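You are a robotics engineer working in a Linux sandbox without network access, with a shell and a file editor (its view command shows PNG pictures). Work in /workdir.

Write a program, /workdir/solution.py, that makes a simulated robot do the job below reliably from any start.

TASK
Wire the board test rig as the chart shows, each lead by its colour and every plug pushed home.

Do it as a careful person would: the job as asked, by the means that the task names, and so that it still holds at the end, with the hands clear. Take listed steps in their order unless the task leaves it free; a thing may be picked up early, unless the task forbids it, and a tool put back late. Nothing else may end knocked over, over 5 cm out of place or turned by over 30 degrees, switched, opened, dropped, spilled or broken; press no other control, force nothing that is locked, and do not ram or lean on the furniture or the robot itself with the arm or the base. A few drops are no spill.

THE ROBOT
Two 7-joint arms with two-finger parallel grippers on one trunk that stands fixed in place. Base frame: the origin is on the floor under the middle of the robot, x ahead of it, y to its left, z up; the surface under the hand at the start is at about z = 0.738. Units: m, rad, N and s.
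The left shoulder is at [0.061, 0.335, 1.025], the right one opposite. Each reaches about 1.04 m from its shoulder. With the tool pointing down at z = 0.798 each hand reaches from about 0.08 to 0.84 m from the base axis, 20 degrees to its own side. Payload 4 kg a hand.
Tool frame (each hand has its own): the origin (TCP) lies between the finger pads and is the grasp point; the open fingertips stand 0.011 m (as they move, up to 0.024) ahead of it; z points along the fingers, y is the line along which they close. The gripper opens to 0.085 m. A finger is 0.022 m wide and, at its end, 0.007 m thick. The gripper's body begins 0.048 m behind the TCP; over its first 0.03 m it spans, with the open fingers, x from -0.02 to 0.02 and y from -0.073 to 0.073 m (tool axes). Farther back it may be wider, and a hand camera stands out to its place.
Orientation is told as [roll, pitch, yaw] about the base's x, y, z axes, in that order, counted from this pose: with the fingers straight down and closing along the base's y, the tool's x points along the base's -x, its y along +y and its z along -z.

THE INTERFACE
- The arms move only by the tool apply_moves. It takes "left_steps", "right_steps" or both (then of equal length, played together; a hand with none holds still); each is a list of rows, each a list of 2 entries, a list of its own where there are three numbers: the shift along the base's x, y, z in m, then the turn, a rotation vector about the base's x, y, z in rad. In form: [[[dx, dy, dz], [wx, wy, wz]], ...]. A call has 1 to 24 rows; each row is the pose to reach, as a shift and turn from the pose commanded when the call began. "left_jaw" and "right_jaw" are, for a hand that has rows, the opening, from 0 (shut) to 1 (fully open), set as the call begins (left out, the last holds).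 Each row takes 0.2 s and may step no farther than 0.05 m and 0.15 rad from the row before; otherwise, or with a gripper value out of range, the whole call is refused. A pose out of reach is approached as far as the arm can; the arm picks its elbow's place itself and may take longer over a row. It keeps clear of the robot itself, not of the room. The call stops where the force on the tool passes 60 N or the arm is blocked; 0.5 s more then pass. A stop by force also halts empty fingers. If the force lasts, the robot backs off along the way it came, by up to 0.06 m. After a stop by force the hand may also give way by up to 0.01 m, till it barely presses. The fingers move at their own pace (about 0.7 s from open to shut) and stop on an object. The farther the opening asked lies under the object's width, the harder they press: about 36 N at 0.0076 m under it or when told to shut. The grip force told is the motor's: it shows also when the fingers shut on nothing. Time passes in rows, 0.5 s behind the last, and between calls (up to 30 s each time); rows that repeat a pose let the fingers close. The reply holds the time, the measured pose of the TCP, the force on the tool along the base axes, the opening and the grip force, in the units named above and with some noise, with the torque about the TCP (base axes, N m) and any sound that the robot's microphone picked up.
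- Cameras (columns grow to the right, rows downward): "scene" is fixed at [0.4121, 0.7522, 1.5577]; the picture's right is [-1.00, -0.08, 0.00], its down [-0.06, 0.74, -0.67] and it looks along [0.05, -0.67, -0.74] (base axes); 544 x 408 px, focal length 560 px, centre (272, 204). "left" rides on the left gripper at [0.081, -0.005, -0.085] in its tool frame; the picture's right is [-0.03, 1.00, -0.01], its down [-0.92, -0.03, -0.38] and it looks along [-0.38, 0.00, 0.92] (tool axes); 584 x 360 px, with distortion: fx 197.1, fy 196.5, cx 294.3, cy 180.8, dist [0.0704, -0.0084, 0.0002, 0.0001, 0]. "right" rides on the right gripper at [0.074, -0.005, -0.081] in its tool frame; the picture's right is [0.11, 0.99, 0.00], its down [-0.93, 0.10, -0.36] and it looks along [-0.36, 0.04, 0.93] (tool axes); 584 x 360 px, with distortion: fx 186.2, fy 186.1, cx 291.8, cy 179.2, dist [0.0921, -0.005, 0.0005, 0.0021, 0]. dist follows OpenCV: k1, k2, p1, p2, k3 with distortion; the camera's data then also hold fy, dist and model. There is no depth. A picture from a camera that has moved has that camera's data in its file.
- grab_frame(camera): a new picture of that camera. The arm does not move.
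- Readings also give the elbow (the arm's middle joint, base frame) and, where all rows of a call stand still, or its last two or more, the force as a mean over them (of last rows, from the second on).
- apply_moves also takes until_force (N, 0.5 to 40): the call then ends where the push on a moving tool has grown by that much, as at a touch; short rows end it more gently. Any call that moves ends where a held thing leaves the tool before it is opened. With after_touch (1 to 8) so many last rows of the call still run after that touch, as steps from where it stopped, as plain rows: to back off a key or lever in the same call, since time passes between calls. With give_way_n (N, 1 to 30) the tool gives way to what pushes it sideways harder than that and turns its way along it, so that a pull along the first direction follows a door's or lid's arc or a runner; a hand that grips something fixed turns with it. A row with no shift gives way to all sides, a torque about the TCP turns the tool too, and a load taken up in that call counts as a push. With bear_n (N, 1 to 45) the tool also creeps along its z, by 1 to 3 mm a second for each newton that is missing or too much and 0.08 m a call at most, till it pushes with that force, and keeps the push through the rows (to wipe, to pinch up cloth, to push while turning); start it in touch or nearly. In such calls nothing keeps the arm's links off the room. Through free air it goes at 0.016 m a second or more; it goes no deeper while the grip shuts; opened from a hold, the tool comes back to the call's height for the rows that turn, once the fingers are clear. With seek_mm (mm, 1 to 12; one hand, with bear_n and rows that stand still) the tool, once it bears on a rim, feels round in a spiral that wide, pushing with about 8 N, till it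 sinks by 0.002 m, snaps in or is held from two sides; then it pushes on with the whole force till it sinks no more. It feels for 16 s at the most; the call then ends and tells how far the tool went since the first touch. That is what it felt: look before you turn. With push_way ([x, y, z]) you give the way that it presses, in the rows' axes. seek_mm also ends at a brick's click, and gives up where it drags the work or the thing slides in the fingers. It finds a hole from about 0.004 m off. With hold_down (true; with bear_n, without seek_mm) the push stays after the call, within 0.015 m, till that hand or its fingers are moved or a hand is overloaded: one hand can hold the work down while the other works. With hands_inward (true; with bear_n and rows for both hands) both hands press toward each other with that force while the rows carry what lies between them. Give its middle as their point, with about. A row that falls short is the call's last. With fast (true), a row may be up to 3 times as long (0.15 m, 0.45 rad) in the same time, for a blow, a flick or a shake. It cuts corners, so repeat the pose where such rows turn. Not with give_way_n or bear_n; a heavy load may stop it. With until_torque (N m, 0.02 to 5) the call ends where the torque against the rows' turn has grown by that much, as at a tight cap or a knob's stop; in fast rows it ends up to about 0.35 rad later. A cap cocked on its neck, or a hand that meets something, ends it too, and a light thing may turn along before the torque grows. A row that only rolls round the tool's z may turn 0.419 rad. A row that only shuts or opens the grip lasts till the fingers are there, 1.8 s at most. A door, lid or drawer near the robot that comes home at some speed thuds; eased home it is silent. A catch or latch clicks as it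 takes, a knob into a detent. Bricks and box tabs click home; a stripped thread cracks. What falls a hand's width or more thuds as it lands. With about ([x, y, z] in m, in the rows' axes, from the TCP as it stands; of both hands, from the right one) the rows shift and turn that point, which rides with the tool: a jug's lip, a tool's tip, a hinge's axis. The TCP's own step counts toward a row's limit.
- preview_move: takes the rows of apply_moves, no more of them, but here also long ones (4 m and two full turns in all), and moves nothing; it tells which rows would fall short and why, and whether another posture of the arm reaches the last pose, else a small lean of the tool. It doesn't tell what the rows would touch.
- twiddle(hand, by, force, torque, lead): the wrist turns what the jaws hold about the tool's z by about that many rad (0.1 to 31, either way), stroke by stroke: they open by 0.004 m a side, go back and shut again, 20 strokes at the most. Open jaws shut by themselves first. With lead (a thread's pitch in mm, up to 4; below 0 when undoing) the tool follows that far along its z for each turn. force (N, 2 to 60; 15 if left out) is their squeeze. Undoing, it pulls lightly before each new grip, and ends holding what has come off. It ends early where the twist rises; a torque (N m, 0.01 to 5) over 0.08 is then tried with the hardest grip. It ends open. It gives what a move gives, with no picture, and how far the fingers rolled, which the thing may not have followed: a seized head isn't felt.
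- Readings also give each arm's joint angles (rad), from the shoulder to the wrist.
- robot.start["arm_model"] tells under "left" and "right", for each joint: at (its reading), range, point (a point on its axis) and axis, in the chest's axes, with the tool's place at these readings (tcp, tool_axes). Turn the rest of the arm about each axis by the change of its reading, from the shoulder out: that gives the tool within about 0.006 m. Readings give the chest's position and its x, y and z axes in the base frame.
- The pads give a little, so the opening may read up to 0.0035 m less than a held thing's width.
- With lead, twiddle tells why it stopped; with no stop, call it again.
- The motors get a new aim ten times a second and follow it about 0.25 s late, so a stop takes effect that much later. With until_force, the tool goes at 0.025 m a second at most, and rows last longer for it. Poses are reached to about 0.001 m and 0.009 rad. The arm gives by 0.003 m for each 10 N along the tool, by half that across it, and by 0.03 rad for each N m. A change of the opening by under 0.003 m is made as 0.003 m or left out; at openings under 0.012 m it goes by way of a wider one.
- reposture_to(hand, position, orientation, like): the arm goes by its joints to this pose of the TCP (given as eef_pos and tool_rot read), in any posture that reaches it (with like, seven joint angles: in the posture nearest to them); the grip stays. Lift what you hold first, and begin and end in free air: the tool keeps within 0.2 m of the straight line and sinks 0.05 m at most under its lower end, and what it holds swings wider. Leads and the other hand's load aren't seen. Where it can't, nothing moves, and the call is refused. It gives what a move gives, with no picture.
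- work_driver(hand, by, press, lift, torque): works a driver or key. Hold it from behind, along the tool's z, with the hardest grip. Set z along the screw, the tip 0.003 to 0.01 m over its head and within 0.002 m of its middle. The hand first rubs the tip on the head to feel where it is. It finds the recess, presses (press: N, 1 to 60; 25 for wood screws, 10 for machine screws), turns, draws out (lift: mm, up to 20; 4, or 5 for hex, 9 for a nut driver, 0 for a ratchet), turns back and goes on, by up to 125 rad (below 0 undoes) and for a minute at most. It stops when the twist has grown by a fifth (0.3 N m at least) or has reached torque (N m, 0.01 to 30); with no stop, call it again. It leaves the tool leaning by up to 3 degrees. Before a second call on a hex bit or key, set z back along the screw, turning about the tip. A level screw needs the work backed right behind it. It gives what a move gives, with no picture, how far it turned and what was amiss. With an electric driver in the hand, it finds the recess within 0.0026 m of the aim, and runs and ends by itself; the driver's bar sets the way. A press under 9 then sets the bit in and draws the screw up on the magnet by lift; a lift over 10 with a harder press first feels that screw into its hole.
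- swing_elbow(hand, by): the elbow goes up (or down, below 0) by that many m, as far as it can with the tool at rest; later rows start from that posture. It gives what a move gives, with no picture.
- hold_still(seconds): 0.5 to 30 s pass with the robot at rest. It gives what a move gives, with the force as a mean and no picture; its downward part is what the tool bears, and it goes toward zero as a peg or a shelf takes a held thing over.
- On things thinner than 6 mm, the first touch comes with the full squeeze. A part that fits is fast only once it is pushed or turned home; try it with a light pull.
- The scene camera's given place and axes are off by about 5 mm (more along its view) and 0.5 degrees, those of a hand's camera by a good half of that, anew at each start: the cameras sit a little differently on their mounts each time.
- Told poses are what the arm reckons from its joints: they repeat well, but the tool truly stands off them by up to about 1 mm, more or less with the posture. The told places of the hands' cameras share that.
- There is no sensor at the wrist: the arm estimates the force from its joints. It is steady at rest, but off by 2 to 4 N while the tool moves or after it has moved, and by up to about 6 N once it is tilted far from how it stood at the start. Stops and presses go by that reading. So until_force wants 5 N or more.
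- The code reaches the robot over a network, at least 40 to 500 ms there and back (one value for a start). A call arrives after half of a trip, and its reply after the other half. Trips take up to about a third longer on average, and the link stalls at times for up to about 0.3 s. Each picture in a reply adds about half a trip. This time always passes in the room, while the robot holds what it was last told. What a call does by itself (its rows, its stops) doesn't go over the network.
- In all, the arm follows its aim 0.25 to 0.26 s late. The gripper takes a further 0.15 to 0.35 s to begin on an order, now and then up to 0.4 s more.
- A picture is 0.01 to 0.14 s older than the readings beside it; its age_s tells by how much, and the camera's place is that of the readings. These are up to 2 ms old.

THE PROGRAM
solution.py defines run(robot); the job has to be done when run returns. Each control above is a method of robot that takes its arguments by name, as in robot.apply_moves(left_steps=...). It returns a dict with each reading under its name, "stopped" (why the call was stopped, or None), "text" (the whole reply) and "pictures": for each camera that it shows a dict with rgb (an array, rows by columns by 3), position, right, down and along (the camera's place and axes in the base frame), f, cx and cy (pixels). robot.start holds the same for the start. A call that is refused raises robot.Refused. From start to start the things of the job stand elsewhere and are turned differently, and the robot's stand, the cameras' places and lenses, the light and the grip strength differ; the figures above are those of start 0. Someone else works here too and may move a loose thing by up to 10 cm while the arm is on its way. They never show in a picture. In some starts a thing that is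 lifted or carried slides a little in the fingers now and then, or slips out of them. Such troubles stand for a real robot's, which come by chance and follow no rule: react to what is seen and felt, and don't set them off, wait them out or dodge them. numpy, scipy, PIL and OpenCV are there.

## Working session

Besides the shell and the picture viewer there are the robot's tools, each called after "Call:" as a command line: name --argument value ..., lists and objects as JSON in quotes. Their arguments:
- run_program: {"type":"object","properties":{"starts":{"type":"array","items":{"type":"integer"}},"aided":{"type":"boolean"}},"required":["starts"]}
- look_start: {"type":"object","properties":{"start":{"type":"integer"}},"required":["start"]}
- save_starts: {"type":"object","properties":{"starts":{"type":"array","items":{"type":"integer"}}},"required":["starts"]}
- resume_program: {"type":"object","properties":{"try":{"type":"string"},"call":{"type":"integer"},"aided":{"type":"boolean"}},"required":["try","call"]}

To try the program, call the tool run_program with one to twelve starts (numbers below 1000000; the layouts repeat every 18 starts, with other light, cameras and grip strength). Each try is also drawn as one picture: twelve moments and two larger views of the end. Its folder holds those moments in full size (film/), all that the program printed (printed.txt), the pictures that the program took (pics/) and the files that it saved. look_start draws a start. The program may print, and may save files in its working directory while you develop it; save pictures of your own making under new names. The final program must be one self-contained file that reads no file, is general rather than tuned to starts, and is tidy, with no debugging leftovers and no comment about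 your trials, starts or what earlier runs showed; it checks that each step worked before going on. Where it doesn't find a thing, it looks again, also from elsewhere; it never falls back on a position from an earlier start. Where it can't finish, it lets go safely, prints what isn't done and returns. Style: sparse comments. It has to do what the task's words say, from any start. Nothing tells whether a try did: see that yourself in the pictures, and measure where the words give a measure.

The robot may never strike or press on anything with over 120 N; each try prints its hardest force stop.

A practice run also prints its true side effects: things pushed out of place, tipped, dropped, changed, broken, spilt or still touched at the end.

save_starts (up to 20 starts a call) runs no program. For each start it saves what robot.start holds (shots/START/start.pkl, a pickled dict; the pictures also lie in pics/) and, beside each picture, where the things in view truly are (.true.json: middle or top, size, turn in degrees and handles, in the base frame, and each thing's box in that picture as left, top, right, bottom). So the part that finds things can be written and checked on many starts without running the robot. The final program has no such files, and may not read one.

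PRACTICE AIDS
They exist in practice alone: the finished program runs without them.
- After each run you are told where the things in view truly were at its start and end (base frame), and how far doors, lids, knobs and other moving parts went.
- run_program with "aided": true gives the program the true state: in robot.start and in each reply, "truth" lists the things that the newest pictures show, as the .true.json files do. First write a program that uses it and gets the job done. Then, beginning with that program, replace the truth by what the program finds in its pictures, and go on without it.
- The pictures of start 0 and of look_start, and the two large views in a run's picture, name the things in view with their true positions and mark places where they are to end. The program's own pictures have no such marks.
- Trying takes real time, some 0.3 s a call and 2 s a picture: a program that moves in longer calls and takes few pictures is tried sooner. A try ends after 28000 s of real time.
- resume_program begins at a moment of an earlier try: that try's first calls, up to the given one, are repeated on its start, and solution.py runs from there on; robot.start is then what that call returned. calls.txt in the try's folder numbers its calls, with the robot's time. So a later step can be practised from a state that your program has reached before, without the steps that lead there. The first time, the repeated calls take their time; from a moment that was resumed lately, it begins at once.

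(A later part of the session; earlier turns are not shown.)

View /workdir/tmp/a.png

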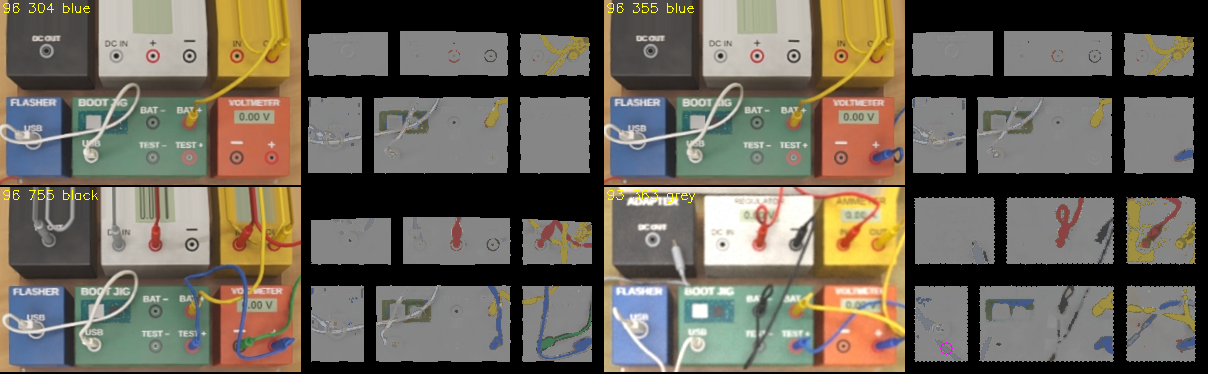

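```bash
cd /workdir && wc -l src/*.py && cat b.sh && cat exp/spy.py exp/drop.py
```

```text
   118 src/a_geom.py
   205 src/b_rig.py
   125 src/b_room.py
    69 src/c_arm.py
   375 src/d_motion.py
   261 src/e_plugs.py
    94 src/f_survey.py
   447 src/g_hands.py
   319 src/h_job.py
  2013 total
./build.sh src/a_geom.py src/b_rig.py src/b_room.py src/c_arm.py src/d_motion.py src/e_plugs.py src/f_survey.py src/g_hands.py src/h_job.py "$@"
import pickle,time,traceback,sys
np.set_printoptions(precision=4,suppress=True,linewidth=200)
LOG=[]; VIEWS=[]; CALLS=[]; STACK=[]; CTX={}; BRIEF=[]
_print=print
def log(*a): LOG.append('%d %.0fs '%(len(CALLS),CTX.get('clock',0))+' '.join(str(x) for x in a))
def print(*a):
    log('PRINT',*a); BRIEF.append('%d '%len(CALLS)+' '.join(str(x) for x in a).replace('Setback with the ','')[:110])
class Spy:
    def __init__(s,robot): s.r=robot; s.Refused=robot.Refused; s.start=robot.start
    def __getattr__(s,name):
        def f(**kw):
            if CTX.get('clock',0)>TIME_LIMIT: raise SystemError('time')
            r=getattr(s.r,name)(**kw); CALLS.append((name,kw,{k:v for k,v in r.items() if k not in('pictures','text')},STACK[-1:]))
            if 'clock' in r:
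                CTX['clock']=r['clock']; h='left' if 'left_steps' in kw or kw.get('hand')=='left' else 'right'
                F=np.array(r[h+'_wrist_force'])
                extra=[l[:150] for l in r['text'].split('\n') if not l.startswith(('left_','right_','left joints','right joints','chest','clock','hardest','stops so'))]
                if extra or np.linalg.norm(F)>7 or kw.get(h+'_jaw')==0 or 'bear_n' in kw: log(' ',STACK[-1:],h,np.array(r[h+'_eef_pos']),'F',F,'w',r[h+'_width'],{k:v for k,v in kw.items() if k in('seek_mm','bear_n')} or '',*extra)
            elif 'heard' in r['text']: log('  frame:',r['text'])
            return r
        return f
def brief(a):
    if isinstance(a,Plug): return '%s/%s%.0f %s hd%.0f s%.2f'%(a.colour,a.kind.name,a.kind.width*1000,a.centre.round(4),np.degrees(heading(a.axis)),a.score)
    if isinstance(a,np.ndarray) and a.size<7: return a.round(4)
    if isinstance(a,float): return round(a,4)
    return a if isinstance(a,(str,bool)) else ''
def traced(owner,name):
    f=getattr(owner,name)
    def g(s,*a,**k):
        log(' '*len(STACK)+name,*map(brief,a)); STACK.append(name); CTX[owner.__name__]=s
        try: return f(s,*a,**k)
        finally:
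            if name in SNAP: STACK.append('after_'+name); CTX['Body'].look('scene'); STACK.pop()
            STACK.pop()
    setattr(owner,name,g)
SNAP=('finish_lead','begin_lead','lay_aside','free_lead'); TIME_LIMIT=2200
for o,names in ((Job,'begin_lead finish_lead take_plug fetch_near move_aside lay_aside clear_hands clear_rig check_rig look_around'),(Hands,'pick drag lift_off close_view lay_out hand_over insert push_home put_down unplug regrip step_rig free_lead pull leave_plug')):
    for n in names.split():
        if hasattr(o,n): traced(o,n)
_look=Body.look
def look(s,camera):
    CTX['Body']=s; v=_look(s,camera); d=dict(v.__dict__); d['rgb']=cv2.imencode('.png',v.rgb)[1]
    hold=CTX['Hands'].hold if 'Hands' in CTX else None
    j=CTX.get('Job'); VIEWS.append(dict(d,place=j and j.loose_ends.get(j.colour),n=len(CALLS),camera=camera,tag=(STACK or ['survey'])[-1],hold=hold and (hold.hand,tuple(hold.kind),*hold[2:]),poses={h:s.pose(h) for h in HANDS},colour=getattr(CTX.get('Job'),'colour',None),filled=dict(s.room.filled) if s.room else {},rig=s.room and (*s.room.rig.centre,s.room.rig.yaw))); return v
Body.look=look
_grip=Body.grip
def grip(s,hand,opening):
    if STACK[-1:]==['hand_over'] and opening==0: STACK.append('hov_at'); s.look(hand); STACK.pop()
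    _grip(s,hand,opening)
Body.grip=grip
_fr=Room.follow_rig
def fr(s,view,*a):
    old=s.rig; r=_fr(s,view,*a)
    log('  rig',r and ((r.centre-old.centre)[:2]*1000).round(1),r and round(np.degrees(r.yaw-old.yaw),1),'MOVED'*(s.rig is not old),{n:round(float(s.rig_top.bareness(view,r or old,n)),2) for n in SOCKETS} if STACK[-1]=='check_rig' else '')
    return r
Room.follow_rig=fr
_run=run
def run(robot):
    t=time.time()
    try: _run(Spy(robot))
    except Exception: log(traceback.format_exc()); BRIEF.append(traceback.format_exc().strip().split("\n")[-1])
    room=CTX['Body'].room
    pickle.dump(dict(views=VIEWS,calls=CALLS,mounts=CTX['Body'].mounts,pale=room.pale,room=[(*f.centre,f.yaw) for f in (room.rig,room.bench,room.chart)]),open('spy.pkl','wb'))
    open('log.txt','w').write('\n'.join(LOG)+'\n')
    _print('\n'.join(BRIEF[-1:]),'\n%d setbacks, %.0f s sim, %.0f s real'%(len(BRIEF),CTX['clock'],time.time()-t))
# drops the k-th lead at its high hand-over, and ends once that lead has been taken again
_ho=Hands.hold_out
def hold_out(s,socket,slack,spot,anchor):
    r=_ho(s,socket,slack,spot,anchor); j=CTX['Job']
    if anchor is None:
        if 'dropped' not in CTX and len(s.room.filled)>=DROP_AFTER:
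            CTX['dropped']=j.colour; s.body.grip(s.hold.hand,0.03); s.body.grip(s.hold.hand,0); s.check_hold(s.hold)
    return r
Hands.hold_out=hold_out
_rec=Job.recover
def recover(s):
    _rec(s)
    if 'dropped' in CTX:
        s.body.look('scene'); s.look_around(0); CTX['n']=CTX.get('n',0)+1; s.setbacks[CTX.pop('dropped')]+=3
        if CTX['n']>=DROPS: raise SystemError('end')
Job.recover=recover
DROP_AFTER,DROPS=2,2
```

```bash
cd /workdir && cat src/h_job.py
```

```text
from g_hands import *

# Leads whose loops can hang off the rig's edges come first. The adapter stays free for long, to hold the rig by.
ORDER = {"white": 0, "green": 0.03, "blue": 0.06, "black": 0.09, "red": 0.12, "yellow": 0.15, "grey": 0.6}
PATIENCE = (4, 8, 12)  # setbacks after which a lead has to wait till the others have had their turn
TIME_ALLOWED = 7200
VANTAGES = ((0.03, 0.34), (0.0, 0.46), (0.13, 0.26), (-0.08, 0.26))  # places beside the rig, in the bench's axes


class Job:
    def __init__(self, body, wiring):
        self.body, self.room, self.hands, self.wiring = body, body.room, Hands(body), wiring
        self.grounds, self.loose_ends, self.tried, self.bad_spots = [], {}, defaultdict(list), defaultdict(list)
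        self.colour, self.setbacks, self.second_tries = None, dict.fromkeys(wiring, 0), defaultdict(int)

    def free_sockets(self, colour):
        return [name for name in self.wiring[colour] if name not in self.room.filled]

    def anchor(self, colour):
        """The socket that already holds one end of this lead, if any."""
        return next((name for name in self.wiring[colour] if name in self.room.filled), None)

    def open_leads(self):
        for limit in PATIENCE:
            colours = [colour for colour in ORDER if self.free_sockets(colour) and self.setbacks[colour] < limit]
            if colours:
                return colours
        return []

    def side_of(self, point):
        return "left" if self.room.rig.local(point)[1] > 0 else "right"

    def look_down(self, point, distance):
        hand = self.side_of(point)
        park(self.body, other(hand), point)
        yaws = np.degrees(GIVING_YAW[hand] + self.room.bench.yaw) + np.array([0, 30, -30, 90, -90, 180])
        return Ground(self.body.look_at(hand, at_height(point, self.room.rig.table), distance, yaws, [5, -10, 25, 45], 0.12), self.room)

    def look_around(self, turn):
        """Looks at the bench on both sides of the rig, from elsewhere at each turn."""
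        x, y = VANTAGES[turn]
        grounds = [self.look_down(self.room.rig.centre + self.room.bench.axes @ [x, SIDES[side] * y, 0], 0.32)
                   for side in sorted(HANDS, key=lambda hand: self.body.aims[hand][2])]
        self.grounds = self.grounds[:2 * turn] + grounds
        return grounds

    def places(self, grounds, colour=None):
        """Places on the bench where a plug can be picked up again, and what speaks against each; this colour is no hindrance."""
        room = self.room
        grid = plane_grid(at_height(room.rig.centre, room.rig.table), 0.3, 0.55, 0.002, room.bench.yaw)
        taken, hidden = zip(*[clutter(ground, grid, set(ORDER) - {colour}) for ground in grounds])
        bulky = np.max([np.multiply(*ground.view.sample(grid, ground.bulky)) for ground in grounds], 0)
        crowding = (spread(30.0 * np.any(taken, 0) + 4 * np.all(hidden, 0), 41) + spread(20 * bulky, 81))[::10, ::10].ravel()
        places = grid[::10, ::10].reshape(-1, 3)
        reach = np.where(room.rig.local(places)[:, 1] > 0, *[self.body.span(hand, places) for hand in HANDS])
        margin = np.minimum.reduce([room.on_bench(places), room.from_board(places) - 0.03,
                                    room.distance(places + 0.15 * UP) - 0.04, 0.75 - reach])
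        costs = crowding + [20, 10, 15] @ np.maximum([0.11 - margin, 0.26 - room.bench.local(places)[:, 1], 0.4 - reach], 0)
        return places[margin > 0.06], costs[margin > 0.06]

    def spots(self, colour, sockets, hand=None):
        """The best places for the loose end of a lead that a hand takes to one of these sockets, as (cost, socket, place)."""
        room, (places, costs), found = self.room, self.places(self.grounds, colour), []
        for place in self.bad_spots[colour]:
            costs += np.exp(-np.linalg.norm((places - place)[:, :2], axis=1) ** 2 / 0.04 ** 2)
        if hand:
            costs += 80 * np.maximum(self.body.span(hand, places) - 0.78, 0) ** 2
        for socket in sockets:
            foot = at_height(room.rig.socket(socket), room.rig.table)
            length = np.linalg.norm(places - foot, axis=1)
            totals = costs + 6 * length * np.mean(room.from_board(np.linspace(foot, places, 20)) < 0, 0) + 5 * (0.27 - length)
            found += [(totals[i], socket, places[i]) for i in np.flatnonzero((0.17 < length) & (length < 0.27))]
        if not found:
            raise Trouble("there is no room for the lead's loose end")
        found.sort(key=lambda spot: spot[0])
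        best = found[:1]
        for spot in found:
            if (spot[1] == best[0][1] and self.side_of(spot[2]) == self.side_of(best[0][2])
                    and all(np.linalg.norm(spot[2] - kept[2]) > 0.035 for kept in best)):
                best.append(spot)
        return best[:15]

    def lines(self):
        """The best stretches of bench for a whole lead, as (cost, first place, last place)."""
        (places, costs), found = self.places(self.grounds, self.colour), []
        for place, cost in zip(places[::2], costs[::2]):
            totals = costs + 30 * np.abs(np.linalg.norm(places - place, axis=1) - 0.16)
            away = np.linalg.norm((place - self.loose_ends[self.colour])[:2])
            found.append((cost + totals.min() + 3 * away, places[totals.argmin()], place))
        return sorted(found, key=lambda line: line[0])[:60]

    def shifts(self, ground, cord, end):
        """The best (cost, shift) pairs for the end of a lead that lies badly."""
        socket = self.anchor(cord.colour)
        places, costs = self.places([ground], socket and cord.colour)
        shifts = (places - end) * [1, 1, 0]
        costs += 20 * np.abs(np.linalg.norm(shifts, axis=1) - 0.07) + 12 * np.maximum(shifts @ cord.axis, 0)
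        costs += 30 * clutter(ground, cord.centre + np.linspace(0.15, 1, 30)[:, None, None] * shifts, ORDER)[0].mean(0)
        if socket:
            costs += 60 * np.maximum(np.linalg.norm(places - self.room.rig.socket(socket), axis=1) - 0.24, 0)
        return [(costs[i], shifts[i]) for i in np.argsort(costs)[:12]]

    def move_aside(self, ground, colour):
        """Moves a lead to where there is more room, by its cord and if possible just behind a plug; tells the place."""
        plugs, options = find_plugs(ground, [colour])[:len(self.free_sockets(colour))], []
        guesses = [plug._replace(kind=CORD, centre=plug.centre - 0.04 * plug.axis, score=0.5) for plug in plugs]
        for cord in find_cords(ground, colour) + guesses:
            way = min((nose_of(plug) - cord.centre for plug in plugs), key=np.linalg.norm,
                      default=0.02 * unit(cord.centre - self.room.rig.centre))
            if np.linalg.norm(way) > 0.045 if plugs else self.setbacks[colour]:
                cord = pointed(cord, way)
                options.append((4 * np.linalg.norm(way) + 2 * finger_room(ground, cord, 0.08)[0] - cord.score, cord, way))
        for _, cord, way in sorted(options, key=lambda option: option[0] + 0.3 * self.tries(option[1]))[:6]:
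            hand, shifts = self.side_of(cord.centre), self.shifts(ground, cord, cord.centre + way)
            view = self.hands.close_view(hand, cord, partial(self.hands.ways_aside, shifts))
            piece = view and free_piece(view, cord, plugs)
            if piece:
                self.note(cord)
                return cord.centre + way + self.hands.drag(hand, piece, finger_room(view, piece, 0)[1], shifts)
        return None

    def note(self, plug):
        self.colour, self.loose_ends[plug.colour] = plug.colour, plug.centre
        self.tried[plug.colour].append(plug.centre)

    def tries(self, plug):
        return sum(np.linalg.norm(plug.centre - place) < (0.02 if plug.kind is CORD else 0.01) for place in self.tried[plug.colour])

    def take_plug(self, grounds, costs):
        """Takes a plug that lies free, of one of the colours that costs are given for; each setback makes it less choosy."""
        options = []
        for ground in grounds:
            for plug in find_plugs(ground, list(costs)):
                crowding, tries, setbacks = finger_room(ground, plug, 0.08)[0], self.tries(plug), self.setbacks[plug.colour]
                if crowding < 0.12 + 0.02 * setbacks and tries < 2 + setbacks // 3:
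                    options.append((costs[plug.colour] + 2 * crowding + 0.2 * tries - plug.score - 0.05 * (plug.kind.name == "wide"), plug))
        return any(self.try_plug(plug) for _, plug in sorted(options, key=lambda option: option[0])[:6])

    def try_plug(self, guess, turned=False):
        """Takes a plug if a close look bears out that it lies free."""
        hand, socket = self.side_of(guess.centre), self.anchor(guess.colour)
        anchor = socket and self.room.rig.socket(socket)
        view = self.hands.close_view(hand, guess, partial(self.hands.ways_up, anchor))
        if not view:
            return False
        plug = refit(view, guess, 0.008, [guess.colour])
        if plug.axis @ guess.axis < 0 and not turned:
            return self.try_plug(plug, True)
        self.note(plug)
        crowding, opening = finger_room(view, plug, 0.25)
        if plug.score < 0.6 or crowding > 0.055 + 0.02 * (self.setbacks[plug.colour] // 2):
            return False
        self.hands.pick(hand, plug, opening, anchor)
        return True

    def fetch_near(self, place, colour):
        """Takes a plug from near this place, after moving its lead aside if need be."""
        for moves_left in (2, 1, 0):
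            ground = self.look_down(place, 0.26)
            if self.take_plug([ground], {colour: 0}):
                return True
            place = self.move_aside(ground, colour) if moves_left else None
            if place is None:
                return False

    def fetch(self, colours):
        """Searches the bench for a plug of one of these colours and takes it."""
        for turn in range(len(VANTAGES)):
            grounds = self.look_around(turn)
            costs = {colour: 0.15 * self.spots(colour, self.wiring[colour])[0][0] + ORDER[colour] + 0.05 * self.setbacks[colour]
                     for colour in colours}
            if self.take_plug(grounds, costs):
                return True
            for colour in sorted(costs, key=costs.get):
                traces = [plug for ground in grounds for plug in find_plugs(ground, [colour])]
                traces = traces or [cord for ground in grounds for cord in find_cords(ground, colour)]
                if traces and self.fetch_near(max(traces, key=lambda trace: trace.score).centre, colour):
                    return True
        return False

    def plug_in(self, socket, slack):
        self.hands.insert(socket, slack)
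        self.room.filled[socket] = self.colour
        self.hands.leave_plug(socket)
        if self.hands.count_seated() < len(self.room.filled):
            raise Trouble("a plug was heard coming out")

    def toward(self, socket, place):
        return 0.04 * unit(at_height(place - self.room.rig.socket(socket), 0)) + 0.035 * UP

    def seat_first(self, spots):
        socket = spots[0][1]
        self.loose_ends[self.colour] = place = self.hands.lay_out(spots)
        self.second_tries[self.colour] = 0
        self.plug_in(socket, self.toward(socket, place))

    def begin_lead(self):
        if not self.fetch(self.open_leads()):
            raise Trouble("no plug can be taken")
        sockets, hold = self.wiring[self.colour], self.hands.hold
        spots = self.spots(self.colour, {"wide": sockets[:1], "slim": sockets[1:]}.get(hold.kind.name, sockets), other(hold.hand))
        _, socket, place = spots[0]
        self.hands.hand_over(socket, self.toward(socket, place), spot=place)
        self.seat_first(spots)

    def slack_side(self, first, second):
        """The side of the line between two sockets where a loop of cord covers the fewest empty ones."""
        rig = self.room.rig
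        side, middle = unit(np.cross(UP, rig.socket(second) - rig.socket(first))), (rig.socket(first) + rig.socket(second)) / 2
        empty = np.array([rig.socket(name) for name in SOCKETS if name not in self.room.filled]) - middle
        return min((side, -side), key=lambda way: np.exp(-np.linalg.norm(empty - 0.07 * way, axis=1) ** 2 / 0.08 ** 2).sum())

    def finish_lead(self):
        colour, place = self.colour, self.loose_ends[self.colour]
        anchor, (socket,) = self.anchor(colour), self.free_sockets(colour)
        self.second_tries[colour] += 1
        if self.second_tries[colour] > 2 or not (self.fetch_near(place, colour) or self.take_plug(self.look_around(0), {colour: 0})):
            self.bad_spots[colour].append(place)
            self.hands.unplug(anchor)
            self.seat_first(self.spots(colour, [anchor], self.hands.hold.hand))
            raise Trouble("its second plug had to be laid out anew")
        slack = 0.08 * self.slack_side(anchor, socket) + 0.11 * UP
        self.hands.hand_over(socket, slack, anchor=self.room.rig.socket(anchor))
        self.plug_in(socket, slack)

    def lay_aside(self):
        """Lays the lead that is in hand where it can be taken up afresh."""
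        hand, anchor = self.hands.hold.hand, self.anchor(self.colour)
        park(self.body, other(hand), self.loose_ends[self.colour])
        if anchor:
            self.hands.put_down([(cost, place, place) for cost, _, place in self.spots(self.colour, [anchor], hand)], 0.17)
        else:
            self.hands.put_down(self.lines(), HANG + 0.03)
        self.loose_ends[self.colour] = self.body.aims[hand][:3]

    def clear_hands(self):
        for hand in HANDS:
            self.hands.let_go(hand)
        for hand in HANDS:
            park(self.body, hand, self.room.rig.centre)

    def check_rig(self):
        """Sees whether the rig has been moved; if a plug was heard coming out, feels for it and pushes it home again."""
        body, room, hands = self.body, self.room, self.hands
        hand = body.nearest(room.rig.centre)
        park(body, other(hand), room.rig.centre)
        yaws = np.degrees(room.rig.yaw) + np.array([180, 160, 200])
        view = body.look_at(hand, room.rig.world([-0.03, 0, 0]), 0.28, yaws, [25, 40], 0.05)
        rig = room.follow_rig(view, 0.62) or room.rig
        doubts = {name: room.rig_top.bareness(view, rig, name) + 0.2 * (colour == self.colour) + 0.1 * (i + 1 == len(room.filled))
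                  for i, (name, colour) in enumerate(room.filled.items())}
        for name in sorted(doubts, key=doubts.get, reverse=True):
            if hands.count_seated() >= len(room.filled):
                break
            if hands.regrip(name) is None:
                del room.filled[name]
            else:
                hands.push_home(body.aims[hands.hold.hand], FIRM_PUSH)
                hands.leave_plug(name)

    def clear_rig(self):
        """Takes the lead back to the bench if it has fallen on the rig."""
        rig, hand = self.room.rig, self.body.nearest(self.room.rig.centre)
        park(self.body, other(hand), rig.centre)
        view = self.body.look_at(hand, rig.centre, 0.23, np.degrees(rig.yaw) + np.array([180, 160, 200]), [5, 20], 0.05)
        cords = find_cords(RigGround(view, self.room), self.colour)
        for cord, sign in product(sorted(cords, key=lambda cord: 0.3 * self.tries(cord) - cord.score)[:5], (1, -1)):
            cord = pointed(cord, sign * rig.axes[:, 0])
            view = self.hands.close_view(hand, cord, self.hands.ways_off)
            piece = view and free_piece(view, cord, [])
            if piece:
                self.note(cord)
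                self.hands.lift_off(hand, piece, finger_room(view, piece, 0)[1])
                self.loose_ends[self.colour] = rig.world([0, 0.3 * SIDES[hand], 0])
                self.lay_aside()
                return

    def attempt(self, step):
        try:
            step()
        except Trouble as trouble:
            print("Setback with the %s lead: %s." % (self.colour, trouble))
            return False
        return True

    def recover(self):
        """Puts things in order after a setback; a lead that was lost or keeps failing may lie on the rig."""
        lost = self.hands.hold is not None or self.setbacks[self.colour] > 2
        if self.hands.holding():
            lost = not self.attempt(self.lay_aside)
        self.attempt(self.clear_hands)
        if lost and not self.anchor(self.colour) and not self.attempt(self.clear_rig):
            self.attempt(self.clear_hands)
        self.attempt(self.check_rig)

    def work(self):
        while self.open_leads() and self.body.state["clock"] < TIME_ALLOWED:
            self.colour = max(self.open_leads(), key=lambda colour: self.anchor(colour) is not None)
            if not self.attempt(self.finish_lead if self.anchor(self.colour) else self.begin_lead):
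                self.setbacks[self.colour] += 1
                self.recover()
            elif not self.open_leads():
                self.attempt(self.check_rig)
        self.attempt(self.clear_hands)


def run(robot):
    body = Body(robot, robot.start)
    wiring = survey(body)
    if wiring is None:
        print("Not done: no lead is wired, as the rig and its chart couldn't be made out.")
        return
    job = Job(body, wiring)
    job.work()
    for colour in wiring:
        if job.free_sockets(colour):
            print("Not done: the %s lead isn't in %s." % (colour, " and ".join(job.free_sockets(colour))))
    if job.hands.count_seated() < len(job.room.filled):
        print("Not done: a plug that was heard coming out isn't home again.")
```

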